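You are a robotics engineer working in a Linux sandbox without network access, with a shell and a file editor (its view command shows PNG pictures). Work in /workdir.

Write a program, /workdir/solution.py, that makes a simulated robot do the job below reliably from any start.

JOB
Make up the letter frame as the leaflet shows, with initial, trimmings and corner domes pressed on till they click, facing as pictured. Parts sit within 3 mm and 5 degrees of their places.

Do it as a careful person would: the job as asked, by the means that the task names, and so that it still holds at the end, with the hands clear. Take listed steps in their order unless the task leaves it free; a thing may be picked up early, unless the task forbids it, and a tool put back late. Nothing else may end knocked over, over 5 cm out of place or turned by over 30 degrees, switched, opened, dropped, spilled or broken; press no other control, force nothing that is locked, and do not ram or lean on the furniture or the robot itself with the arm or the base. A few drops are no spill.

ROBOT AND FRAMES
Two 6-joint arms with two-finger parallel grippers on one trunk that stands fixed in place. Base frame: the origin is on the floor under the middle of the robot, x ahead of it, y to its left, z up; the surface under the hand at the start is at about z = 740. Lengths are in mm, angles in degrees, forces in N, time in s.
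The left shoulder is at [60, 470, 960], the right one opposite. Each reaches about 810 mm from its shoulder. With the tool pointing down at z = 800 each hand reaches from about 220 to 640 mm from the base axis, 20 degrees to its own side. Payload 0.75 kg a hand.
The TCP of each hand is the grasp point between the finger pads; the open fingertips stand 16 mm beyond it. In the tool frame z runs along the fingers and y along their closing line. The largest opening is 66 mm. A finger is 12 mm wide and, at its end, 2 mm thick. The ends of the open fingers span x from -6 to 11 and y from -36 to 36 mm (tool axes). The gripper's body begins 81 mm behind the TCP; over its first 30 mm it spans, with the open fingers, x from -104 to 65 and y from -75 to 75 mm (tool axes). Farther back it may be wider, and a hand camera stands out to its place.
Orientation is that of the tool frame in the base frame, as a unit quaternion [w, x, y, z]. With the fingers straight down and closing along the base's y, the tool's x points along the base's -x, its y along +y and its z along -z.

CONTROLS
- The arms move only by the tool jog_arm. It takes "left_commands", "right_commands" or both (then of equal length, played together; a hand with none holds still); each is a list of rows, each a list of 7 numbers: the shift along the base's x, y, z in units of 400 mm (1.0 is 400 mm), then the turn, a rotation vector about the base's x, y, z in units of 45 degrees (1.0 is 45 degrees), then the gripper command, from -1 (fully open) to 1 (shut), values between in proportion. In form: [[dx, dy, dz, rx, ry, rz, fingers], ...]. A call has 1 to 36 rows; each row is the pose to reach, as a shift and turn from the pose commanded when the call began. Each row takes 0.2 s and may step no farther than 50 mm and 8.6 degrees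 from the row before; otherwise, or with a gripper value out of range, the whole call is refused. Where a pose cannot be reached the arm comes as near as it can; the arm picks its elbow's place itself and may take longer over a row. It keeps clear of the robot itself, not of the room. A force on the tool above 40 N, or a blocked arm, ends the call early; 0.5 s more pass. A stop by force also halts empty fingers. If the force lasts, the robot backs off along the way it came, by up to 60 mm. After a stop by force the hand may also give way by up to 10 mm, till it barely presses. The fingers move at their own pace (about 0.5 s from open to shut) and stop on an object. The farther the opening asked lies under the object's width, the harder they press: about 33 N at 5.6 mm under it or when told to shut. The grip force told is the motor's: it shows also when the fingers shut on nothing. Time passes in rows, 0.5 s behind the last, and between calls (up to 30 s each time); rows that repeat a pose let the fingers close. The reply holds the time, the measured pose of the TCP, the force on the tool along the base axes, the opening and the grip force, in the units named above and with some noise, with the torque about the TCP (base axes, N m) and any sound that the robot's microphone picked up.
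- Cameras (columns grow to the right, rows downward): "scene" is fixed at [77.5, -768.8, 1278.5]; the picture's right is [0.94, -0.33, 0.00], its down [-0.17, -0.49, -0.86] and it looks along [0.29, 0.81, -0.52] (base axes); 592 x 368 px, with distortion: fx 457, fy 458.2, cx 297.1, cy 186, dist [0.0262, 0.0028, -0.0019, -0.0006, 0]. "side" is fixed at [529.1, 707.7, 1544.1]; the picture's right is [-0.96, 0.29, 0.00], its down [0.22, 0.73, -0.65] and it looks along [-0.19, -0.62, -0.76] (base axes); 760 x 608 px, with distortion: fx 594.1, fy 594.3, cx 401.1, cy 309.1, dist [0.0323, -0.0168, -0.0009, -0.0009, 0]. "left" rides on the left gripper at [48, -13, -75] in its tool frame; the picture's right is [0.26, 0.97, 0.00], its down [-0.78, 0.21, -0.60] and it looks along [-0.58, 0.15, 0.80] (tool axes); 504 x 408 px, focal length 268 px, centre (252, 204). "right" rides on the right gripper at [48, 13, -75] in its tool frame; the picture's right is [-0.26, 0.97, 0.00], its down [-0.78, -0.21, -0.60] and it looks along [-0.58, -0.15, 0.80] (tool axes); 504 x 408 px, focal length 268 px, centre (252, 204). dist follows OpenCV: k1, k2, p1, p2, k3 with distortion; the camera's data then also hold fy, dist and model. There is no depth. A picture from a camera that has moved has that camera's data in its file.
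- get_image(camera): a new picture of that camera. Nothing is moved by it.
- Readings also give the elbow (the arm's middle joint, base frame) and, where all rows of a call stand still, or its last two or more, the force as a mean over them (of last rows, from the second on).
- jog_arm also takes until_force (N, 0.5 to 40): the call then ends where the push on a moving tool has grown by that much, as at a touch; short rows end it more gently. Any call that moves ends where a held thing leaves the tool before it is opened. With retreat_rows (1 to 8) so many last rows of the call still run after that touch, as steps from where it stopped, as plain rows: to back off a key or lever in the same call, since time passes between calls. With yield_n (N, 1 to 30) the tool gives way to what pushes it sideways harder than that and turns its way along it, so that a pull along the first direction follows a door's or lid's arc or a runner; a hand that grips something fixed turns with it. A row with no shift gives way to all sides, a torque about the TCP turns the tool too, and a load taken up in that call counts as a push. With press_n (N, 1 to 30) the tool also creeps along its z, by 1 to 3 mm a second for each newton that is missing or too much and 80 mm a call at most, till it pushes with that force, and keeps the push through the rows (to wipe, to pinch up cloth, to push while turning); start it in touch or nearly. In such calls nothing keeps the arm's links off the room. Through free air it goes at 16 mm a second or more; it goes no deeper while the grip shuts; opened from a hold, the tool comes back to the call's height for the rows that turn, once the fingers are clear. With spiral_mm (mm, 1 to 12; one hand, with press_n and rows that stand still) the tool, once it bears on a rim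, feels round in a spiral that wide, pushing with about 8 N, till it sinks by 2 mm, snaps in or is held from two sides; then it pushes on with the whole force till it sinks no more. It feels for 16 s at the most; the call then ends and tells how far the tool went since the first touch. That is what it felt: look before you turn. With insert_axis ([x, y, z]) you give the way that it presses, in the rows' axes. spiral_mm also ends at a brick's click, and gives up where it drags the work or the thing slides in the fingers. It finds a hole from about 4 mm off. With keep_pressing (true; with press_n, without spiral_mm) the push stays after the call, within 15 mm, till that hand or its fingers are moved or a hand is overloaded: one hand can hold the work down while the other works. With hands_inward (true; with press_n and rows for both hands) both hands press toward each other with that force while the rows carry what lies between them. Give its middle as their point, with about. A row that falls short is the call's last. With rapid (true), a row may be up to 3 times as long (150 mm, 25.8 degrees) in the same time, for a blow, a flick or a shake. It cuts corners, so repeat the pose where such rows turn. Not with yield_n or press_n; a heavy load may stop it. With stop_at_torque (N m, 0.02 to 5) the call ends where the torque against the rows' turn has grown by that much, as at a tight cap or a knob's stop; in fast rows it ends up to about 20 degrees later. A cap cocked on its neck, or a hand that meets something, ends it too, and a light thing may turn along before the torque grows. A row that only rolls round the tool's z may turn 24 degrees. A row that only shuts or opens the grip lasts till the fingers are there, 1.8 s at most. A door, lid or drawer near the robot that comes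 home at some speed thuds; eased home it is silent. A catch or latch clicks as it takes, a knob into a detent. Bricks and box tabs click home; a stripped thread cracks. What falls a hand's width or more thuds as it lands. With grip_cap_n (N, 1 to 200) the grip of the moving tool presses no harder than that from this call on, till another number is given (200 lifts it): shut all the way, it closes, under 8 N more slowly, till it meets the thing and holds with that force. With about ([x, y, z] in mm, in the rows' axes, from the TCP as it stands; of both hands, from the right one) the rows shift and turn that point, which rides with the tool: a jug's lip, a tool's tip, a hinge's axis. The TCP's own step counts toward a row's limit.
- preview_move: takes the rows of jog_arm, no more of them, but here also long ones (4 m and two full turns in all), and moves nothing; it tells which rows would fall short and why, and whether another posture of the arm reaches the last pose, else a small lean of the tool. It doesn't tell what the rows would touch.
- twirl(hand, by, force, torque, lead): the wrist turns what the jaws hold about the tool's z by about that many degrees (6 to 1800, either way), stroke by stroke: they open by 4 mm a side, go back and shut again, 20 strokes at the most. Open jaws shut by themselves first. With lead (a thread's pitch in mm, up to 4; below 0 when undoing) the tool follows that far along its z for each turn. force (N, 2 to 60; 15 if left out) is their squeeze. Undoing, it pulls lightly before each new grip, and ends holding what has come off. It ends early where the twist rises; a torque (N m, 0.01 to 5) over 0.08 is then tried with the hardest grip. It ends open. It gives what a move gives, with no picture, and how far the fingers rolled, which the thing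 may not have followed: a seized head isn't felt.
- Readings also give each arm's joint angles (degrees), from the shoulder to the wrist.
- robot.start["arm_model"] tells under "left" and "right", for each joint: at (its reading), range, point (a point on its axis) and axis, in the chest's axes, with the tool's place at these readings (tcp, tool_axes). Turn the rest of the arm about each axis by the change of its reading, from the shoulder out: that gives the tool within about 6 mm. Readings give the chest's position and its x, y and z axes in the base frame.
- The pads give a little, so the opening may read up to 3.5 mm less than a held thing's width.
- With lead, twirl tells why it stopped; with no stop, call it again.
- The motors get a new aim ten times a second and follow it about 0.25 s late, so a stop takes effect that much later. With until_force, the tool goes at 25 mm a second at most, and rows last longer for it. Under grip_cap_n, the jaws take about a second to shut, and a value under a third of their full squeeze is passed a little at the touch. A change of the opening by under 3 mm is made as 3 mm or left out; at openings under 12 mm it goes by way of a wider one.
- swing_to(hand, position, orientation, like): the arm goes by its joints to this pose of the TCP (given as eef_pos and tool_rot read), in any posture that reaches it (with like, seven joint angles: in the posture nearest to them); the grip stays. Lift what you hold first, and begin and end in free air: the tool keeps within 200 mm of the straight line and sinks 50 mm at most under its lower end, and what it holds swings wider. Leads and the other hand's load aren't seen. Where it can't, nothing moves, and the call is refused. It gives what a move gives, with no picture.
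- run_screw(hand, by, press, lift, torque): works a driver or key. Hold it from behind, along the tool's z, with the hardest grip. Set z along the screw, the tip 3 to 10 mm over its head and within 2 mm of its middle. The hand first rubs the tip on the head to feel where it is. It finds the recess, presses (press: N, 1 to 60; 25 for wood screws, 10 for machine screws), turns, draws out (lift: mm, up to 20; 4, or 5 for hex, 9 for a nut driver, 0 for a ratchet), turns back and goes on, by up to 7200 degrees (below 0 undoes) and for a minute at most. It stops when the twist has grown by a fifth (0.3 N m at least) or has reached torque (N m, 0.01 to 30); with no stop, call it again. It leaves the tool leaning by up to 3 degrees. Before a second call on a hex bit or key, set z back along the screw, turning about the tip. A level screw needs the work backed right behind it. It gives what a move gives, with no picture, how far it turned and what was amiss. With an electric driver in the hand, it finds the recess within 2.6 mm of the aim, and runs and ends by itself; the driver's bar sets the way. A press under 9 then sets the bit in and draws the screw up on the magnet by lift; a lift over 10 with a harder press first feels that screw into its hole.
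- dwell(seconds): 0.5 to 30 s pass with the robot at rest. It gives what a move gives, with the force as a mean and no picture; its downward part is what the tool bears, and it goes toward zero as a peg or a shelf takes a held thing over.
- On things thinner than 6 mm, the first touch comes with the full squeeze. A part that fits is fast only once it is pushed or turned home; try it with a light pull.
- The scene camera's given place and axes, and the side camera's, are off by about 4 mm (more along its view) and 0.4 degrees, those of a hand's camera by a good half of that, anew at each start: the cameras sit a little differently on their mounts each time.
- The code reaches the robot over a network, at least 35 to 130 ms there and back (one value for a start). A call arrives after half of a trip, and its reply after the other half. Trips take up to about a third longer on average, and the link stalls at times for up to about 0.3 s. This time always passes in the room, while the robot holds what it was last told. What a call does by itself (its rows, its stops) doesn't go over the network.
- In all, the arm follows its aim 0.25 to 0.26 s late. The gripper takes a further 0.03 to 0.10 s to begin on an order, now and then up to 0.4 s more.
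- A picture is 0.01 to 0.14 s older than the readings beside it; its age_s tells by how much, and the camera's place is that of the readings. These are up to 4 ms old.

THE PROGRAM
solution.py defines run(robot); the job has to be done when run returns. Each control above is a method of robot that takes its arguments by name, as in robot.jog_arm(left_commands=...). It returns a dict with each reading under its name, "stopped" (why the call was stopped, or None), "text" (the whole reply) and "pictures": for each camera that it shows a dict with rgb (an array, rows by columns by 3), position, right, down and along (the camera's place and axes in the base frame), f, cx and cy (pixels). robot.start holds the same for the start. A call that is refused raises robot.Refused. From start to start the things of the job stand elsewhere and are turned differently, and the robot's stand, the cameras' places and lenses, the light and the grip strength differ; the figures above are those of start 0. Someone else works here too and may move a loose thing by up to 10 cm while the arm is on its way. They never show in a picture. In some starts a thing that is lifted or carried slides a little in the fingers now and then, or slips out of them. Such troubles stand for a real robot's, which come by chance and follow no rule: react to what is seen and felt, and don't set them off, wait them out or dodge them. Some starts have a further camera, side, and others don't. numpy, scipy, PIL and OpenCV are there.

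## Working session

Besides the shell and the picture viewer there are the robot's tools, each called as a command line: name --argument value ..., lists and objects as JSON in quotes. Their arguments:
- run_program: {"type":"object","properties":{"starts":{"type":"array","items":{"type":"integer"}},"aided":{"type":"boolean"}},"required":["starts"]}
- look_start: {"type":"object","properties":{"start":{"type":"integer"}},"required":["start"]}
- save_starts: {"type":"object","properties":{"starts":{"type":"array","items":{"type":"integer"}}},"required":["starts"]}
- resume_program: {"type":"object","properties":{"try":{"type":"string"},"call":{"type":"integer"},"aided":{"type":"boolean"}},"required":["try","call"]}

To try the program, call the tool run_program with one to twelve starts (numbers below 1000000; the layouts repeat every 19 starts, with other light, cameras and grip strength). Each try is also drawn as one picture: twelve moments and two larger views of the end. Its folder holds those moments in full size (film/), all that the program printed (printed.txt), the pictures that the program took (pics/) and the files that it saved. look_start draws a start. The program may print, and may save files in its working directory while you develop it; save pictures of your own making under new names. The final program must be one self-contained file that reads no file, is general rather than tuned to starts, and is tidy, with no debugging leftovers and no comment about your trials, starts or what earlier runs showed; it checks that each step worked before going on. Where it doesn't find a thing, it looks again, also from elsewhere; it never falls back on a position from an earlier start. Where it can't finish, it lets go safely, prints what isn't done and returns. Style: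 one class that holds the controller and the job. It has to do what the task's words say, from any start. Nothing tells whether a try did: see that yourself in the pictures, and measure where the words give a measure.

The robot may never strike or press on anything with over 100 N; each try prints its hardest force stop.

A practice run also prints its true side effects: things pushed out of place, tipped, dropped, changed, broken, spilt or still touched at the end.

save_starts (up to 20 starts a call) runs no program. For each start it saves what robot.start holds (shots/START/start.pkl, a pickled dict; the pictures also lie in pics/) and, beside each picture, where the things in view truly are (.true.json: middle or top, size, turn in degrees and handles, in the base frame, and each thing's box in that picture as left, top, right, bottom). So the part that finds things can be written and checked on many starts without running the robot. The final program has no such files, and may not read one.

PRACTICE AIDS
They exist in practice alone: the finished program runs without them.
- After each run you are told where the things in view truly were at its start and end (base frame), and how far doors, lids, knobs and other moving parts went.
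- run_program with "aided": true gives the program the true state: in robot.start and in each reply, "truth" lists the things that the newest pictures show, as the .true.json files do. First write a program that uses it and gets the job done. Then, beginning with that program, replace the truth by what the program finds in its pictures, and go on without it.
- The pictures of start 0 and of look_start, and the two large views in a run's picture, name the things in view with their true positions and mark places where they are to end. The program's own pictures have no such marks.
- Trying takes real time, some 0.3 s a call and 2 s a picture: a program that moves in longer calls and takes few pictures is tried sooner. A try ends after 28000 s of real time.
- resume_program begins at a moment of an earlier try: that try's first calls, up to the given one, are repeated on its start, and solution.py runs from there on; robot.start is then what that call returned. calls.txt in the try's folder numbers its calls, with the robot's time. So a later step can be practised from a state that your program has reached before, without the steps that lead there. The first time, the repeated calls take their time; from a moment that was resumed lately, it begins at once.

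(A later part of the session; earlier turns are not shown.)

```bash
cd /workdir && ls src runs && wc -l src/*.py && cat mk.sh && cat src/a_head.py src/b_kit.py
```

```text
runs:
002_start0
003_start0
004_start0
005_start0
006_start0
007_start0
007_start1
008_start0
008_start1
009_start0
010_start0
011_start0
012_start0
013_start104
014_start100
014_start106
014_start107
014_start116
015_start116
016_start116
017_start104
017_start116
018_start19
019_start19
019_start21
020_start33
020_start38
021_start12
021_start33
021_start35
021_start38

src:
a_head.py
b_kit.py
c_vision.py
d_motion.py
dev.py
e10.py
e11.py
e12.py
e13.py
e14.py
e7.py
e8.py
e9.py
e_job.py
x0.py
x1.py
z_run.py
   198 src/a_head.py
   197 src/b_kit.py
   338 src/c_vision.py
   320 src/d_motion.py
    57 src/dev.py
    29 src/e10.py
     4 src/e11.py
     5 src/e12.py
    23 src/e13.py
    39 src/e14.py
    34 src/e7.py
     8 src/e8.py
    17 src/e9.py
   392 src/e_job.py
    95 src/x0.py
    55 src/x1.py
     4 src/z_run.py
  1815 total
#!/bin/bash
# mk.sh [experiment]: builds solution.py
cd /workdir/src
if [ -z "$1" ]; then cat a_head.py b_kit.py c_vision.py d_motion.py e_job.py z_run.py > ../solution.py
else cat a_head.py b_kit.py c_vision.py d_motion.py $(ls e_job.py 2>/dev/null) dev.py $1 > ../solution.py; fi
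cat a_head.py b_kit.py c_vision.py d_motion.py $(ls e_job.py 2>/dev/null) > ../lib.py
"""Makes up the rose letter frame with two soft arms and their hand cameras.

The arms are first calibrated on the pegs of the board. Each part is then found by its colour,
measured by fitting its outline, gripped, measured again in the fingers, set on its peg and
pressed home. Lengths are in mm, angles in degrees, forces in N; poses are 4 x 4 matrices.
"""
from itertools import product
from types import SimpleNamespace as Record

import cv2
import numpy as np
from scipy.optimize import least_squares
from scipy.spatial import ConvexHull
from scipy.spatial.transform import Rotation


# ---------------------------------------------------------------- geometry

def turn(axis, degrees):
    """Pose(s) turned about the x, y or z axis (0, 1, 2)."""
    angle = np.radians(degrees)
    pose = np.broadcast_to(np.eye(4), np.shape(angle) + (4, 4)).copy()
    i, j = (axis + 1) % 3, (axis + 2) % 3
    pose[..., i, i] = pose[..., j, j] = np.cos(angle)
    pose[..., j, i], pose[..., i, j] = np.sin(angle), -np.sin(angle)
    return pose


def shift(x=0., y=0., z=0.):
    """Pose(s) moved without a turn."""
    offset = np.stack(np.broadcast_arrays(x, y, z), -1)
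    pose = np.broadcast_to(np.eye(4), offset.shape[:-1] + (4, 4)).copy()
    pose[..., :3, 3] = offset
    return pose


def screw(step):
    """Pose from a shift and a rotation vector, six numbers in all."""
    pose = shift(*step[:3])
    pose[:3, :3] = cv2.Rodrigues(np.radians(np.array(step[3:], float)))[0]
    return pose


def rotation_between(start, end):
    """Rotation vector, in the outer axes, that turns one pose into the other."""
    matrix = end[..., :3, :3] @ np.swapaxes(start[..., :3, :3], -1, -2)
    return Rotation.from_matrix(matrix).as_rotvec(degrees=True)


def moved(pose, points):
    return points @ np.swapaxes(pose[..., :3, :3], -1, -2) + pose[..., None, :3, 3]


def spot_of(pose, point):
    return pose[..., :3, :3] @ np.array(point, float) + pose[..., :3, 3]


def flat(x, y, z, yaw):
    return shift(x, y, z) @ turn(2, yaw)


def yaw_of(pose):
    return np.degrees(np.arctan2(pose[..., 1, 0], pose[..., 0, 0]))


def slope_of(pose):
    return np.degrees(np.arccos(np.clip(pose[..., 2, 2], -1, 1)))


def wrapped(degrees, period=360):
    return (degrees + period / 2) % period - period / 2


inverse = np.linalg.inv
norm = np.linalg.norm


# ---------------------------------------------------------------- the robot

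HANDS = ('left', 'right')
SIDE = {'left': 1, 'right': -1}
SHOULDER = {'left': np.array([60., 470, 960]), 'right': np.array([60., -470, 960])}
JOINT_SIGNS = {'left': np.array([-1, 1, 1, -1, 1, -1]), 'right': np.ones(6)}
ELBOW_OFFSET, LINK, WRIST_TO_TCP = 59.55, 300., 199.7
STIFFNESS = np.array([6e3, 6e3, 7e3, 2e3, 2e3, 2e3])    # N mm for each degree of lag
FULL_OPENING = 66.
TOUCH_GIVE = .2    # how far the fingertips seem to sink into what they touch
PINCH = np.array([4., 0., 12.])    # the spot between the pads that holds a part, in tool axes
OPEN_TIPS = np.array([[3.3, 33, 16.5], [3.3, -33, 16.5]])
CAMERA_MOUNT = {hand: shift(48, -13 * SIDE[hand], -75) @ turn(2, 90 - 15 * SIDE[hand])
                @ turn(0, -36.47) for hand in HANDS}
# Spread of an arm's unknowns: each joint's offset, sag and run-out; the camera's shift and turn.
ERROR_SPREAD = np.repeat([3., 3., .6, 2.2, 5., .3], [6, 6, 12, 2, 1, 3])


def joint_frames(hand, joints):
    """Frames of the six joints and, last, of the tool."""
    waist = shift(*SHOULDER[hand]) @ turn(2, joints[..., 0])
    upper = waist @ turn(1, joints[..., 1])
    fore = upper @ shift(ELBOW_OFFSET, 0, LINK) @ turn(1, joints[..., 2])
    roll = fore @ shift(z=LINK) @ turn(2, joints[..., 3])
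    wrist = roll @ turn(1, joints[..., 4])
    spin = wrist @ turn(2, joints[..., 5])
    return waist, upper, fore, roll, wrist, spin, spin @ shift(z=WRIST_TO_TCP)


def forward(hand, joints):
    return joint_frames(hand, joints)[-1]


def jacobian(hand, joints, point=(0, 0, 0)):
    """Shift (per radian) and turn of a tool point with each joint."""
    *frames, tool = joint_frames(hand, joints)
    tip = spot_of(tool, point)
    axes = [frame[..., :3, axis] for frame, axis in zip(frames, (2, 1, 1, 2, 1, 2))]
    return np.stack([np.concatenate([np.cross(axis, tip - frame[..., :3, 3]), axis], -1)
                     for frame, axis in zip(frames, axes)], -1)


def arm_joints(hand, wrist):
    """Waist, shoulder and elbow for a place of the wrist; a stretched arm if out of reach."""
    x, y, z = np.moveaxis(wrist - SHOULDER[hand], -1, 0)
    upper, radius = np.hypot(LINK, ELBOW_OFFSET), np.hypot(x, y)
    span = np.clip(np.hypot(radius, z), 10, upper + LINK - 1e-3)
    line = np.arctan2(radius, z)
    shoulder = line - np.arccos((upper ** 2 + span ** 2 - LINK ** 2) / (2 * upper * span))
    shoulder = shoulder - np.arctan2(ELBOW_OFFSET, LINK)
    forearm = line + np.arccos((LINK ** 2 + span ** 2 - upper ** 2) / (2 * LINK * span))
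    return np.degrees(np.stack([np.arctan2(y, x), shoulder, forearm - shoulder], -1))


def backward(hand, pose):
    arm = arm_joints(hand, pose[..., :3, 3] - WRIST_TO_TCP * pose[..., :3, 2])
    rest = turn(1, -arm[..., 1] - arm[..., 2]) @ turn(2, -arm[..., 0]) @ pose
    wrist = [np.arctan2(rest[..., 1, 2], rest[..., 0, 2]), np.radians(slope_of(rest)),
             np.arctan2(rest[..., 2, 1], -rest[..., 2, 0])]
    return np.concatenate([arm, np.degrees(np.stack(wrist, -1))], -1)


def joint_error(hand, joints, errors):
    """How far the joints truly lie from their readings."""
    offset, sag, sine, cosine = errors[:24].reshape(4, 6)
    load, angles = jacobian(hand, joints)[..., 2, :] / 1000, np.radians(joints)
    return offset + sag * load + sine * np.sin(angles) + cosine * np.cos(angles)


def camera_mount(hand, errors):
    return CAMERA_MOUNT[hand] @ screw(errors[24:])


def camera_pose(hand, joints, errors):
    return forward(hand, joints + joint_error(hand, joints, errors)) @ camera_mount(hand, errors)


def play_of_joints(hand, joints):
    """Middle and half width of the band in which friction holds a joint off its command."""
    friction = np.zeros_like(joints) + [.17, .3, .3, .22, .22, .22]
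    friction[..., 1] += .0016 * abs(jacobian(hand, joints)[..., 2, 1])
    return friction * [0, -1, 0, 0, 0, 0] - [0, .45, .25, .03, .17, .03], friction


def strain(joints):
    """Cost of a posture; over 100 it is past a joint's limit or has a straight wrist."""
    value = np.concatenate([joints[..., [1]], -joints[..., [2, 4]], abs(joints[..., 3:])], -1)
    easy, limit = np.array([[54, -40, -36, 110, 105, 140], [68.5, -17, -14, 155, 121, 167]])
    share = np.maximum(value - easy, 0) / (limit - easy)
    return (2 * share ** 2 + 6 * share ** 12 * (share <= 1) + 100 * share * (share > 1)).sum(-1)


def pointing(heading, tilt):
    """Tool pose about the pinch: fingers tilted from straight down toward a heading."""
    return turn(2, heading) @ turn(1, 180 - np.asarray(tilt, float)) @ shift(*-PINCH)


def pinch_frame(tool):
    """Level axes at a tool's pinch: x along its heading, y along the fingers' closing line."""
    return flat(*spot_of(tool, PINCH), yaw_of(tool @ turn(2, 90)) - 90)


def tip_drop(tilt):
    """How far the lowest corner of the fingertips lies under the pinch."""
    return 4.5 * np.cos(np.radians(tilt)) + np.sin(np.radians(tilt)) * np.where(tilt > 0, 4.2, -5.6)


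def finger_points(opening, side):
    """Points on one finger, from its tip up to its carriage, in tool axes."""
    depths = np.array([0, 4, 9, 15, 22, 30, 42, 57.])
    blade = [(8.2 + .255 * d - across * (9.8 + .385 * d), opening / 2 + out * (1.5 + .3 * d), 16.5 - d)
             for d, across, out in product(depths, (0, .5, 1), (0, 1))]
    carriage = list(product((-10, 31.5), opening / 2 + np.array([0, 15, 30]), (-42, -62)))
    return np.array(blade + carriage) * [1, side, 1]


def hand_points(hand, opening):
    """Points on the fingers, the gripper's body, the block on its back and the camera."""
    body = [*product((-34, 34), (-75, -38, 0, 38, 75), (-81, -111)), *product((-104, -70), (-32, 32), (-95, -140))]
    camera = [(x, y - 13 * SIDE[hand], z) for x, z in ((55, -69), (65, -83), (41, -80)) for y in (-11, 0, 11)]
    return np.vstack([finger_points(opening, 1), finger_points(opening, -1), body, camera])


# ---------------------------------------------------------------- the kit
# Board axes: u to the right and v away from the robot, from the middle of its top face.
# A part's axes are those of the board once it faces as pictured, from the middle of its underside.

def circle(radius, z, u=0., v=0., count=24):
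    angles = np.arange(count) * 2 * np.pi / count
    return np.c_[u + radius * np.cos(angles), v + radius * np.sin(angles), z + 0 * angles]


def lathe(*profile, u=0., v=0.):
    return np.vstack([circle(radius, z, u, v) for radius, z in profile])


def ball(radius, z, v=0.):
    return lathe(*[(radius * np.cos(a), z + radius * np.sin(a)) for a in np.radians(range(-60, 90, 20))], v=v)


def level_loop(corners, z):
    return np.c_[np.array(corners, float), np.full(len(corners), z)]


def prism(corners, low, high):
    return np.vstack([level_loop(corners, low), level_loop(corners, high)])


def oblong(left, right, half_width):
    return [(left, -half_width), (right, -half_width), (right, half_width), (left, half_width)]


def shape_of(solids, sheets=(), marks=(), tops=()):
    """Convex solids and thin sheets make up the silhouette; marks (loops) and tops (solids) lie on it."""
    return Record(solids=list(solids), sheets=list(sheets), marks=list(marks), tops=list(tops), edges=None)


def rose_shape(radii, heights, bud):
    rim = circle(np.array(radii), np.array(heights), count=len(radii))
    return shape_of([lathe((7.5, 0), (7.5, 8)), lathe(*bud, u=-.5)], [rim])


def moulding_shape(length, lap):
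    """A strip with a hole in each half-lapped end; lap gives the heights of those ends."""
    end = length / 2
    steps = np.linspace(22 - end, end - 22, 5)
    body = [prism(oblong(left, right, 11), 0, 12) for left, right in zip(steps, steps[1:])]
    laps = [prism(oblong(side * end, side * (end - 22), 11), *lap) for side in (1, -1)]
    top = end if lap[1] == 12 else end - 22
    holes = [circle(2.8, lap[1], side * (end - 11)) for side in (1, -1)]
    return shape_of(body + laps, marks=[level_loop(oblong(-top, top, 11), 12)] + holes)


LARGE_ROSE = rose_shape(
    [16.6, 15.8, 15.5, 16.3, 16.4, 16.3, 16.6, 16.6, 15, 12.8, 14.6, 15.2, 15.8, 16.1, 16.3, 16.1, 15.3, 13.8, 13.6, 15,
     16.5, 17.6, 18.4, 19, 18.7, 18, 16.1, 15.4, 15.7, 15.7, 15.5, 15.2, 15.1, 14.3, 14, 16.1, 17.2, 17.9, 17.9, 17.3],
    [13.4, 13.1, 11.8, 10.8, 10.9, 12.5, 14.4, 14.9, 13.9, 12.6, 12.4, 13.3, 13.8, 13.5, 12.9, 12.7, 12.5, 11.9, 11.3, 11.4,
     11.5, 11.7, 12.5, 13.1, 13, 12.9, 12.4, 11.9, 12.8, 14.2, 15.1, 15.2, 15.2, 14.5, 12.3, 11.1, 12.6, 14.2, 14.4, 13.7],
    [(12, 17.3), (5, 21)])
MEDIUM_ROSE = rose_shape(
    [14.4, 15.7, 16.4, 16.4, 16, 15.6, 14.7, 14.8, 16, 16.2, 15.7, 14.7, 13.9, 13.3, 12.2, 12.9, 14.3, 15.3, 16.2, 17,
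     17.1, 16.3, 14.9, 12.8, 13.4, 15.4, 16.9, 17.1, 16.6, 16.3, 16.1, 14.7, 13.9, 15.2, 16, 16.3, 16.4, 16.2, 15.2, 13.9],
    [11.1, 11.7, 12.5, 12.9, 12.9, 13, 12.5, 11.1, 11.1, 11.7, 11.9, 11.9, 11.9, 12.1, 11.8, 10.7, 10.6, 11.5, 12.5, 13.3,
     13.8, 13.8, 13.4, 12.6, 11.6, 11.4, 12.1, 12.9, 13.6, 14, 13.9, 13, 11.7, 11.9, 12.5, 12.6, 12.5, 12.3, 12, 11.6],
    [(9.3, 18), (3, 19.5)])
SMALL_ROSE = rose_shape(
    [12.2, 10.9, 12.4, 13.5, 13.9, 13.7, 13.5, 13.4, 13, 11.9, 10.5, 11.7, 13.2, 14.1, 14.3, 14, 13.4, 12.7, 11.9, 12.2,
     13.2, 13.7, 13.9, 13.8, 13.3, 12.4, 13.6, 14.1, 13.8, 13.9, 14.1, 14, 13.7, 12.3, 11.9, 12.9, 13.2, 13.3, 13.3, 13],
    [12.2, 11.8, 11.3, 11.3, 11.3, 11.6, 12.4, 13, 12.7, 11.7, 10.9, 11.1, 12, 12.9, 13.3, 13.6, 13.6, 13.6, 13.2, 12.4,
     12, 12.2, 12.5, 12.6, 12.4, 12, 11.5, 11.6, 11.6, 11.3, 11.4, 12, 12.4, 11.9, 11, 10.9, 11, 11.2, 11.6, 12],
    [(10, 15.5), (6, 18.5)])
LEAF = np.array([(2, 5.1, 9.4), (5.6, 12.3, 10.3), (10.2, 15.3, 11.1), (16.7, 16.6, 11.9), (21.9, 17.1, 12.5),
                 (19.5, 10.3, 11.6), (16.5, 5.5, 11.4), (19.9, 4.5, 13.2)])
SPRIG = shape_of([lathe((7.4, 0), (7.4, 9)), ball(5.7, 12.2)],
                 [np.vstack([LEAF, (27.4, 0, 14.7), LEAF[::-1] * [1, -1, 1]])], tops=[ball(5.7, 12.2)])
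WING, *PEARLS = [np.c_[loop, 9.8 + .32 * np.array(loop)[:, 0]] for loop in [
    [(3, 5.3), (5.3, 10.1), (9.7, 12.8), (13.7, 14.3), (17.3, 14.2), (19.3, 12.2), (19.3, 9.4), (17.6, 5.8), (13.7, 2.8),
     (8.4, -.4), (11.6, -3.8), (14.1, -7.4), (13.9, -10.6), (11.5, -12.2), (8, -11.4), (4.3, -9), (3.1, -6.1)],
    *[circle(1.1, 0, u, v)[:, :2] for u, v in ((12.4, 11.1), (15.8, 11.6), (16.3, 8), (10.9, -9))]]]
BUTTERFLY = shape_of([lathe((7.3, 0), (7.3, 9)), np.vstack([ball(2.3, 11.1, 12.5), ball(1.5, 11.1, -10.1)])],
                     [WING, WING * [-1, 1, 1]], [loop * [side, 1, 1] for loop in [WING] + PEARLS for side in (1, -1)])
BEAD_TOP = 11.8
BEAD = shape_of([lathe((8.7, 0), (8.8, 10.3), (7.6, BEAD_TOP))])
DOME = shape_of([lathe((8, 0), (8, 8), (7, 10.5), (4.1, 12.2), (1, 13))])
CARD = shape_of([prism(oblong(-29, 29, 42), 0, 4)], marks=[circle(2.4, 4, -15, v) for v in (22, -22)])
K_ARM = np.array([(-7.4, 0), (-1.6, 0), (23.7, 34), (5, 34), (-7.4, 17)])
INITIAL = shape_of([prism(part, 0, 12) for part in (oblong(-23.7, -7.4, 34), K_ARM, K_ARM * [1, -1])])
LETTER_PRINTS = """
|                     |                     |    .....            |
|    .+++             |                     |    .###+.    .++.   |
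|    .##+             |                     |     +##+      ++.   |
|    .##+             |     ......+++.      |     .##+      +.    |
|    .##+             |    ...    .+#++     |      ###.    .+     |
|    .##+             |    ..      +###.    |      +##+    +.     |
|    .##+             |            .###.    |      +##+   .+      |
|    .##+             |            .###.    |      .###.  +.      |
|    .##+     .+..    |            .###.    |      .###. .+       |
|    .##+     .+.     |            .###.    |       +##+ ..       |
|    .##+     ..      |      ......+###.    |       .###++        |
|    .##+    ..       |    .+++.   .###.    |       .+###.        |
|    .##+   ..        |   .##+.    .###.    |        +##+         |
|    .##+  .++        |   +##+     .###.    |        .##.         |
|    .##+..+##.       |  .###+     .###+    |         #+          |
|    .###+..##+.      |  .###+     .###+    |         +.          |
|    .##+.  .##+      |  .###+     .###+    |        ..           |
|    .+#+    +##.     |   +###.    .###+    |        +.           |
|    .##+    .##+     |   .+##+.....+##+.   |  .    ..            |
|    .##+     +##+    |    ..++..   .....   |  +.  ..             |
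|    .+#+.    +##+.   |                     |  .+++.              |
|     ....    .....   |                     |                     |
|                     |                     |                     |"""    # in cells of 0.5 mm
LETTERS = {letter: np.float32([[' .+#'.index(cell) for cell in row.split('|')[column]]
                               for row in LETTER_PRINTS.splitlines()[1:]]) for column, letter in enumerate('kay', 1)}


def kind_of(name, shape, tint, leeway, grips, **traits):
    """A sort of part. A grip is a spot (u, v), its width, its headings, its tilts and a toll.

    The tint is its colour against the board's green, within a leeway. It looks the same after a
    turn by its period, is gripped with the fingertips so far over its underside (clearance), with
    at most this squeeze, and is pressed at its crown. The pegs that take it stand so high.
    """
    corners = np.vstack(shape.solids + shape.sheets)
    usual = dict(period=360, clearance=2., squeeze=22, clicks=True, peg=7, letter=None, leans=[0],
                 crown=(0, 0, corners[:, 2].max()), size=2 * norm(corners[:, :2], axis=1).max())
    return Record(name=name, shape=shape, corners=corners, tint=np.array(tint), leeway=np.array(leeway),
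                  grips=grips, **{**usual, **traits})


ALL_ROUND, TILTS = range(0, 360, 10), range(-25, 61, 5)


def round_kind(name, shape, width, tint, leeway, **traits):
    return kind_of(name, shape, tint, leeway, [((0, 0), width, ALL_ROUND, TILTS, 0)], **traits)


def moulding_kind(name, length, lap):
    grips = [((u, 0), 22, (0, 180), TILTS, 0) for u in np.linspace(-.3, .3, 7) * length]
    return kind_of(name, moulding_shape(length, lap), (.115, .57, .03), (.035, .045, .4), grips,
                   period=180, clicks=False, peg=19 - lap[0], leans=range(-24, 25, 4))


KINDS = {kind.name: kind for kind in [
    kind_of('card', CARD, (.615, -.335, -.15), (.08, .15, .35),
            [((0, v), 58, (90, 270), TILTS, 0) for v in range(-30, 31, 15)],
            clearance=-1., squeeze=12, clicks=False, peg=11),
    kind_of('initial', INITIAL, (.53, .215, -.54), (.12, .1, .35),
            [((-10.5, 0), 26, (90, 270), TILTS, 0)], crown=(-15, 0, 12)),
    moulding_kind('long moulding', 230, (0, 6)),
    moulding_kind('short moulding', 180, (6, 12)),
    kind_of('butterfly', BUTTERFLY, (.71, -.39, -.5), (.1, .25, .35),
            [((0, 1.5), 26, (0, 180), TILTS, 0), ((0, 1.5), 38.5, (90, 270), TILTS, 2)], crown=(0, 0, 13)),
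    kind_of('leaf sprig', SPRIG, (-.075, -.105, -.31), (.05, .08, .3),
            [((-2, 0), 14, [0], range(15, 61, 5), 0), ((-2.9, -.8), 14, [15], range(30, 61, 5), 4),
             ((-2.9, .8), 14, [-15], range(30, 61, 5), 4)]),
    round_kind('small rose', SMALL_ROSE, 22, (-.28, .445, -.67), (.15, .08, .5)),
    round_kind('medium rose', MEDIUM_ROSE, 24.5, (.6, .575, -.6), (.17, .08, .5)),
    round_kind('large rose', LARGE_ROSE, 27, (.28, .24, -.25), (.07, .12, .4)),
    round_kind('blue bead', BEAD, 17, (-.085, .735, -.08), (.08, .08, .35), letter='y'),
    round_kind('white bead', BEAD, 17, (.2, .475, .22), (.06, .08, .25), letter='a'),
    round_kind('yellow bead', BEAD, 17, (.39, -.4, .1), (.1, .3, .25), letter='k'),
    round_kind('corner dome', DOME, 15.5, (.43, -.33, -.3), (.12, .3, .5), period=0)]}

# The leaflet's steps: each part's place (u, v, height, turn) on the board.
STEPS = [('card', 0, 18, 0, 0), ('initial', 0, 18, 4, 0),
         ('yellow bead', -30, -47, 0, 0), ('white bead', 0, -47, 0, 0), ('blue bead', 30, -47, 0, 0),
         ('large rose', 67, 43, 0, 0), ('small rose', 50, 8, 0, 0), ('medium rose', 74, -19, 0, 0),
         ('small rose', -52, -4, 0, 0), ('large rose', -67, -43, 0, 0),
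         ('butterfly', -62, 40, 0, 0), ('leaf sprig', 59, -50, 0, 0),
         ('long moulding', 0, 79, 0, 0), ('long moulding', 0, -79, 0, 0),
         ('short moulding', -104, 0, 0, 90), ('short moulding', 104, 0, 0, 90),
         *[('corner dome', u, v, 12, 0) for v in (79, -79) for u in (-104, 104)]]
TABLE_TOP, TRAY_FLOOR, BOARD_TOP, RISER_TOP = 740., 744., 748., 750.
BOARD_SIZE = (230, 180)
PEGS = np.array([(u, v, 4) for _, u, v, _, _ in STEPS[2:12]] + [(-15, 40, 5.9), (-15, -4, 5.9)])    # their middles
PINS = [(u, v) for _, u, v, _, _ in STEPS[-4:]]
TRAY = kind_of('tray', shape_of([prism(oblong(-115, 115, 125), 0, 0)]), (.245, .585, -.76), (.05, .06, .35), [],
               period=180)
TRAY_RIM = shape_of([prism(oblong(-126, 126, 136), 0, 9)])
RISER = shape_of([prism(oblong(-20, 20, 32), -10, -2)])
BOARD = shape_of([prism(oblong(-115, 115, 90), -8, 0)])
HOLDERS = shape_of([prism(np.sign(pin) * np.array(oblong(88, 134, 23)) + [0, 1.08 * pin[1]], -8, -1) for pin in PINS])
BACKGROUNDS = np.array([(0, 0, 0), (.165, .505, -.15), TRAY.tint])    # tints of board, table and tray
CARRY_HEIGHT = 44    # over the board; clears everything that lies on the table
MAP_CORNER, MAP_SIZE = np.array([150., -700.]), np.array([640, 1400])


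def peg_shape(u, v, height, radius=2.):
    return shape_of([lathe((radius, 0), (radius, height - radius), (.3 * radius, height), u=u, v=v)])


def joined(shapes, poses):
    return shape_of(*[[moved(pose, piece) for shape, pose in zip(shapes, poses) for piece in getattr(shape, sort)]
                      for sort in ('solids', 'sheets', 'marks', 'tops')])


# Offsets, along and across the hand's heading, at which a hole is felt for.
SEARCH = [(0, 0), (1.7, 0), (-1.7, 0), (.5, 1.7), (.5, -1.7), (3.4, 0), (-3.4, 0)]
```

```bash
cd /workdir && cat src/c_vision.py
```

```text
# ---------------------------------------------------------------- pictures

def make_view(picture, pose=None, mount=None, opening=None):
    """A picture with its camera; for a hand camera, also where the fingers hide the scene."""
    if pose is None:
        pose = shift(*picture['position'])
        pose[:3, :3] = np.array([picture[axis] for axis in ('right', 'down', 'along')]).T
    light = cv2.GaussianBlur(np.float32(picture['rgb'] / 255) ** 2.2, (0, 0), .6)
    view = Record(light=light, image=255 * light ** (1 / 2.2), pose=pose, focal=picture['f'],
                  centre=np.array([picture['cx'], picture['cy']]) - .5,
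                  clear=np.zeros(light.shape[:2], np.uint8))
    view.clear[2:-2, 2:-2] = 1
    if mount is not None:
        mounted = Record(**{**vars(view), 'pose': mount})
        for side in (1, -1):
            points = finger_points(opening, side)
            for piece in (points[:-12], points[-18:]):
                hull = cv2.convexHull(np.int32(project(mounted, piece).round()))
                cv2.fillConvexPoly(view.clear, hull, 0)
                cv2.polylines(view.clear, [hull], True, 0, 5)
    return view


def project(view, points):
    local = (points - view.pose[..., None, :3, 3]) @ view.pose[..., :3, :3]
    return local[..., :2] / np.maximum(local[..., 2:], 2) * view.focal + view.centre


def on_plane(view, pixels, height):
    rays = np.c_[(pixels - view.centre) / view.focal, np.ones(len(pixels))] @ view.pose[:3, :3].T
    return view.pose[:3, 3] + rays * (height - view.pose[2, 3]) / np.minimum(rays[:, 2:], -1e-3)


def sample(image, pixels):
    pixels = np.float32(pixels)
    values = cv2.remap(image, pixels[None] if pixels.ndim == 2 else pixels, None, cv2.INTER_LINEAR)
    return values[0] if pixels.ndim == 2 else values


def overhead(view, corner, cells, pitch):
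    """The picture laid on a level plane, rows along x and columns along y, and what shows of it."""
    grid = np.moveaxis(np.mgrid[:cells[0], :cells[1], :1][..., 0], 0, -1) * pitch + corner
    pixels = project(view, grid)
    return sample(view.image, pixels), sample(view.clear, pixels) > 0


def greenness(image):
    """Hardly changed by shade, or by warm or cool light."""
    return np.log(image + 4) @ [-1, 2, -1]


def board_in(view):
    """Pose of the green patch that is most like the board in size, and how far off that size is."""
    corner, pitch = np.array([200, -450, BOARD_TOP]), 3.
    image, shown = overhead(view, corner, (200, 300), pitch)
    green = cv2.morphologyEx(np.uint8((greenness(image) > .4) & shown), cv2.MORPH_OPEN, np.ones((3, 3)))
    best = (np.inf, None)
    for outline in cv2.findContours(green, cv2.RETR_EXTERNAL, cv2.CHAIN_APPROX_NONE)[0]:
        middle, size, angle = cv2.minAreaRect(outline[:, 0, ::-1].astype(np.float32))
        misfit = abs(np.sort(size)[::-1] * pitch / BOARD_SIZE - 1).sum()
        misfit += abs(cv2.contourArea(outline) * pitch ** 2 / np.prod(BOARD_SIZE) - 1)
        if misfit < best[0]:
            x, y = corner[:2] + np.array(middle) * pitch
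            best = (misfit, flat(x, y, BOARD_TOP, wrapped(angle, 90) - 90))
    return best


def peg_spots(view):
    """Middles of the small wooden spots that lie wholly on green."""
    red = np.log((view.image[..., 0] + 4) / (view.image[..., 1] + 4))
    around = (cv2.medianBlur(np.uint8(np.clip(128 + 200 * red, 0, 255)), 31) - 128.) / 200
    green = greenness(view.image) > .35
    count, labels, boxes, _ = cv2.connectedComponentsWithStats(np.uint8(red - around > .17))
    spots = []
    for label, (x, y, width, height, area) in enumerate(boxes):
        box = np.s_[y - 3:y + height + 3, x - 3:x + width + 3]
        if not (10 < area < 500 and area > .4 * width * height and min(x, y) >= 3
                and view.clear[box].all()):
            continue
        spot = np.uint8(labels[box] == label)
        near, inner, outer = (cv2.dilate(spot, np.ones((size, size))) for size in (3, 5, 7))
        ring = outer > inner
        low, high = np.median(red[box][ring]), np.percentile(red[box][spot > 0], 70)
        if green[box][ring].mean() > .95 and red[box][ring].max() < low + .6 * (high - low):
            weight = np.clip(((red[box] - low) / (high - low) - .2) / .6, 0, 1) * near
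            spots.append((np.mgrid[box] * weight).sum((1, 2))[::-1] / weight.sum())
    return np.array(spots).reshape(-1, 2)


def match_pegs(view, board, doubt):
    """Pairs the spots with the pegs by their pattern; gives peg numbers and pixels."""
    pixels = peg_spots(view)
    seen = on_plane(view, pixels, board[2, 3] + 4)[:, :2] @ [1, 1j]
    known = moved(board, PEGS)[:, :2] @ [1, 1j]
    pairs = np.argwhere(abs(seen[:, None] - known) < doubt)
    best, numbers, good = 0, np.zeros(len(seen), int), np.zeros(len(seen), bool)
    for (i, a), (j, b) in product(pairs, pairs):
        scale = (known[a] - known[b]) / (seen[i] - seen[j]) if i < j else 0
        if abs(scale - 1) < .3:
            gaps = abs((known[a] + scale * (seen - seen[i]))[:, None] - known)
            score = np.maximum(0, 1 - gaps.min(1) / 8).sum()
            if score > best:
                best, numbers, good = score, gaps.argmin(1), gaps.min(1) < 8
    return numbers[good], pixels[good]



def outlines(view, shape, pose):
    """Closed loops of model points that together bound a shape's silhouette."""
    hulls = [cv2.convexHull(np.float32(project(view, moved(pose, solid))), returnPoints=False)[:, 0]
             for solid in shape.solids]
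    return [solid[hull] for solid, hull in zip(shape.solids, hulls)] + shape.sheets


def silhouette(view, shape, pose):
    mask = np.zeros_like(view.clear)
    for loop in outlines(view, shape, pose):
        cv2.fillPoly(mask, [np.int32(16 * project(view, moved(pose, loop)))], 1, shift=4)
    return mask


def contour(view, shape, pose):
    """Model points where the picture should have an edge, and the edges' normals there."""
    if shape.edges is not None:
        shown = sample(view.clear, project(view, moved(pose, shape.edges[:, :3]))) > 0
        return np.hsplit(shape.edges[shown], [3])
    mask, bounds, result = silhouette(view, shape, pose), outlines(view, shape, pose), []
    for number, loop in enumerate(bounds + shape.marks + outlines(view, shape_of(shape.tops), pose)):
        loop = np.vstack([loop, loop[0]])
        way = np.r_[0, np.cumsum(norm(np.diff(loop, axis=0), axis=1))]
        stations = np.linspace(0, way[-1], int(way[-1]) + 2)
        points = np.stack([np.interp(stations, way, column) for column in loop.T], -1)
        tangents = np.diff(project(view, moved(pose, points)), axis=0)
        normals = tangents[:, ::-1] * [1, -1] / (norm(tangents, axis=1, keepdims=True) + 1e-9)
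        points = np.stack([np.interp(stations[1:] - stations[1] / 2, way, column) for column in loop.T], -1)
        pixels = project(view, moved(pose, points))
        inner = sample(mask, pixels + 1.8 * normals) & sample(mask, pixels - 1.8 * normals)
        shown = (sample(view.clear, pixels) > 0) & ((inner == 0) | (number >= len(bounds)))
        result.append(np.c_[points, normals][shown])
    return np.hsplit(np.vstack(result), [3])


def colour_change(ratios):
    """Size of a relative change, in which hue counts for more than shade."""
    shade = ratios.mean(-1)
    return np.hypot(shade, 3 * norm(ratios - shade[..., None], axis=-1))


def edges_across(view, pixels, normals, reach):
    """Places and weights of the changes of colour along the normals through some pixels."""
    offsets = np.arange(-reach - 1, reach + 1.1, .5)
    line = pixels[:, None] + normals[:, None] * offsets[:, None]
    beside = .8 * normals[:, None, ::-1] * [1, -1]
    profile = sample(view.light, line + beside) + sample(view.light, line - beside)
    change = profile[:, 2:] - profile[:, :-2]
    strength = colour_change(change / (profile.mean(1, keepdims=True) + .01))
    contrast = colour_change(change / (profile[:, 2:] + profile[:, :-2] + .02))
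    before, here, after = strength[:, :-2], strength[:, 1:-1], strength[:, 2:]
    peak = (here >= before) & (here > after) & (sample(view.clear, line)[:, 2:-2] > 0)
    places = offsets[2:-2] + peak * .25 * (after - before) / (2 * here - before - after + 1e-9)
    return places, peak * (contrast ** 2 / (contrast ** 2 + .1 ** 2))[:, 1:-1]


def traced(view, shape, pose):
    """The shape with the very edges that a picture shows on it, to follow it by in later pictures."""
    shades = np.log(view.image + 10)
    slopes = np.stack([cv2.Sobel(shades, -1, 1, 0), cv2.Sobel(shades, -1, 0, 1)], -1)
    slopes = np.take_along_axis(slopes, norm(slopes, axis=-1).argmax(-1)[..., None, None], 2)[:, :, 0]
    edges = cv2.Canny(*np.int16(100 * np.moveaxis(slopes, -1, 0)), 20, 35, L2gradient=True)
    rows, columns = np.nonzero(edges * view.clear * cv2.dilate(silhouette(view, shape, pose), np.ones((5, 5))))
    normals = slopes[rows, columns] / norm(slopes[rows, columns], axis=1, keepdims=True)
    pixels = np.c_[columns, rows]
    places, weights = edges_across(view, pixels, normals, 2)
    weights = weights * (abs(places) < 1)
    pixels = pixels + normals * ((places * weights).sum(1) / (weights.sum(1) + 1e-6))[:, None]
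    camera = inverse(pose) @ view.pose
    rays = np.c_[(pixels - view.centre) / view.focal, np.ones(len(pixels))] @ camera[:3, :3].T
    depths = []
    for piece in shape.solids + shape.sheets:
        planes = ConvexHull(np.vstack([piece, piece - [0, 0, .5]])).equations
        rates = rays @ planes[:, :3].T
        crossings = -(planes @ camera[:, 3]) / (rates + 1e-9)
        entry, leaving = np.where(rates < 0, crossings, 0).max(1), np.where(rates > 0, crossings, 1e4).min(1)
        depths.append(np.minimum(entry, (entry + leaving) / 2) + 1e4 * np.maximum(np.ceil(entry - leaving), 0))
    points = camera[:3, 3] + rays * (np.min(depths, 0) % 1e4)[:, None]
    return Record(**{**vars(shape), 'edges': np.c_[points, normals][weights.sum(1) > .5]})


def fit_outline(views, shape, pose, spread, frame=None, blurs=(4, 3, 2, 1.3, .9, .7)):
    """Moves a shape onto the edges in some pictures; gives its pose and the share of its outline found.

    The spread tells how far it may shift and turn along the axes of a frame, or along its own.
    """
    frame = pose if frame is None else frame
    relative, step, spread = inverse(frame) @ pose, np.zeros(6), np.array(spread, float)
    for blur in blurs:
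        poses, found = np.array([frame @ screw(step + probe) @ relative for probe in .1 * np.eye(7, 6, -1)]), []
        for view in views:
            points, normals = contour(view, shape, poses[0])
            if len(points) < 12:
                return pose, 0.
            pixels = project(view, moved(poses, points))
            found.append((((pixels[1:] - pixels[0]) * normals).sum(-1).T / .1 * spread,
                          *edges_across(view, pixels[0], normals, np.ceil(2.5 * blur))))
        rates, places, weights = map(np.vstack, zip(*found))
        change = np.zeros(6)
        for _ in range(3):
            likely = weights * np.exp(-.5 * ((places - (rates @ change)[:, None]) / blur) ** 2)
            trust = 3 / (1 + len(rates) / 100) / (likely.sum(1) + .15)
            change = np.linalg.solve(rates.T * (trust * likely.sum(1)) @ rates + np.eye(6),
                                     rates.T @ (trust * (likely * places).sum(1)) - step / spread)
        step = step + change * spread
    return frame @ screw(step) @ relative, likely.max(1).mean()


def fingertips_in(views, mount):
    """Pixels of both open fingertips, from pictures in which only the dark fingers stay the same."""
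    still = np.percentile([view.light[..., 1] for view in views], 80, 0)
    mounted, pixels = Record(**{**vars(views[0]), 'pose': mount}), []
    for side, tip in zip((1, -1), OPEN_TIPS):
        blade = shape_of([finger_points(FULL_OPENING, side)[:-12]])
        guess = project(mounted, tip[None])[0]
        mounted.clear = cv2.circle(np.zeros_like(mounted.clear), np.int32(guess), 30, 1, -1)
        bright = np.median(still[mounted.clear > silhouette(mounted, blade, np.eye(4))])
        mounted.light = np.float32(np.clip(still / bright, .3, .75))[..., None].repeat(3, -1)
        pose, score = fit_outline([mounted], blade, np.eye(4), [9, 9, .01, .01, .01, .01], shift(*tip),
                                  (6, 4, 3, 2, 2, 1.3, .9, .7))
        pixels.append(project(mounted, moved(pose, tip[None]))[0] if score > .5 else guess)
    return np.array(pixels)


def tints_of(image, green):
    """Red and blue against green, and brightness, each set against the board's colour."""
    return (np.log(image + 4) - np.log(green + 4)) @ np.array([[1, 0, 0], [-1, -1, 1], [0, 1, 0]])


def balanced(tints, shown):
    """Takes out a picture's own exposure and cast, going by the board, table and tray in it."""
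    gaps = (tints[shown][::7, None] - BACKGROUNDS).reshape(-1, 3)
    gaps = gaps[norm(gaps * [1, 1, .12], axis=1) < .07]
    return tints - np.median(gaps, 0) if len(gaps) > 50 else tints


def likeness(tints, kind):
    return np.exp(-.5 * (((tints - kind.tint) / kind.leeway) ** 2).sum(-1))


def mosaic(views, corner, cells, pitch):
    """Tints of the table from above, each cell from the view that shows it best."""
    best, tints = np.zeros(cells), np.full((*cells, 3), 9.)
    grid = np.moveaxis(np.mgrid[:cells[0], :cells[1]], 0, -1) * pitch + corner
    for view in views:
        image, shown = overhead(view, np.r_[corner, BOARD_TOP + 6], cells, pitch)
        height = view.pose[2, 3] - BOARD_TOP
        quality = shown * height / (height ** 2 + ((grid - view.pose[:2, 3]) ** 2).sum(-1))
        tints[quality > best] = balanced(tints_of(image, view.green), shown)[quality > best]
        best = np.maximum(best, quality)
    return Record(tints=tints, corner=corner, pitch=pitch, grid=grid, free=np.ones(cells, np.float32))


def paint(chart, corner, pitch, shape, pose, value=None):
    """Draws a shape from above on a chart of the table, with a value or else with its height."""
    pieces = [moved(pose, piece) for piece in shape.solids + shape.sheets]
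    for number in np.argsort([piece[:, 2].max() for piece in pieces]):
        cells = np.int32(16 * (pieces[number][:, 1::-1] - corner[::-1]) / pitch)
        outline = cv2.convexHull(cells) if number < len(shape.solids) else cells
        cv2.fillPoly(chart, [outline], pieces[number][:, 2].max() if value is None else value, shift=4)


def best_match(chart, kind, prior=1.):
    """Where a patch of a kind's colour and outline stands out most: its score, x, y and yaw."""
    like = np.float32(np.minimum(1.4 * likeness(chart.tints, kind), 1)) * chart.free
    half, best = int((kind.size / 2 + 12) / chart.pitch), (-1, 0, 0, 0)
    all_round = kind.grips and kind.grips[0][2] is ALL_ROUND
    for yaw in [0] if all_round else np.arange(0, kind.period, min(20, 600 / kind.size)):
        inside = np.zeros((2 * half + 1,) * 2, np.uint8)
        paint(inside, np.full(2, -half * chart.pitch), chart.pitch, kind.shape, turn(2, yaw), 1)
        distance = cv2.distanceTransform(1 - inside, cv2.DIST_L2, 3) * chart.pitch
        ring = (distance > 3) & (distance < 10)
        scores = cv2.filter2D(like, -1, inside / inside.sum() - ring / ring.sum(), borderType=cv2.BORDER_CONSTANT)
        scores = scores * prior
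        cell = np.unravel_index(scores.argmax(), scores.shape)
        best = max(best, (scores[cell], *(chart.corner + chart.pitch * np.array(cell)), yaw))
    return best


def strike_out(chart, shape, pose):
    taken = np.zeros_like(chart.free)
    paint(taken, chart.corner, chart.pitch, shape, pose, 1)
    chart.free *= 1 - cv2.dilate(taken, np.ones((5, 5)))


def read_letter(view, kind, pose):
    """Shifts and turns a bead's pose so that it lies under its letter; also gives a score up to 1."""
    rows, columns = np.mgrid[-44:45, -44:45] / 4
    face = np.stack([columns, -rows, np.full_like(rows, BEAD_TOP)], -1)
    shades = np.log(sample(view.image, project(view, moved(pose, face))).sum(-1) + 10)
    ink = cv2.morphologyEx(shades, cv2.MORPH_BLACKHAT, cv2.getStructuringElement(cv2.MORPH_ELLIPSE, (13, 13)))
    best = (-1, 0, 0, 0)
    for yaw in range(360):
        warp = cv2.getRotationMatrix2D((10, 11), yaw, 2) + [[0, 0, 16], [0, 0, 15]]
        template = cv2.warpAffine(LETTERS[kind.letter], warp, (53, 53))
        _, match, _, (column, row) = cv2.minMaxLoc(cv2.matchTemplate(ink, template, cv2.TM_CCOEFF_NORMED))
        best = max(best, (match, (column - 18) / 4, (18 - row) / 4, yaw))
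    match, u, v, yaw = best
    return pose @ flat(u, v, 0, yaw), 3 * match - 2


def best_fit(views, shape, starts, *arguments):
    return max((fit_outline(views, shape, start, *arguments) for start in starts), key=lambda fit: fit[1])


def locate(view, kind, pose, leeway):
    """Sharpens where a level part lies, by its letter or its outline; also gives a score up to 1."""
    if kind.letter:
        return read_letter(view, kind, pose)
    starts = shift([0, 1.5, -1.5, 0, 0], [0, 0, 0, 1.5, -1.5]) @ pose
    return best_fit([view], kind.shape, starts, [leeway, leeway, .01, .01, .01, 4 if kind.period else .01])


def follow(view, shape, pose, spread, frame):
    """Finds a traced shape again after it may have slid or turned; also gives a score up to 1."""
    moves = [step * axis for axis in np.diag(spread) if axis.max() > 1 for step in (-3, -2, -1, 1, 2, 3)]
    starts = [frame @ screw(move) @ inverse(frame) @ pose for move in [np.zeros(6)] + moves]
    return best_fit([view], shape, starts, spread, frame, (2, 1.3, .9, .7))


def measure(view, kind, pose):
    """Fits a level part whose place is known roughly and whose facing may be unknown."""
    yaws = range(0, 360, 18 if kind.size < 150 and kind.period and not kind.letter else 360)
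    levels = (0, RISER_TOP - TABLE_TOP) if kind.name == 'card' else [0]
    starts = [pose @ flat(0, 0, z, yaw) for z in levels for yaw in yaws]
    fits = [(*fit_outline([view], kind.shape, start, [5, 5, 1, .3, .3, 12]), start[2, 3]) for start in starts]
    pose, score, level = max(fits, key=lambda fit: fit[1])
    if kind.letter:
        pose, score = read_letter(view, kind, pose)
    return flat(*pose[:2, 3], level, yaw_of(pose)), score
```

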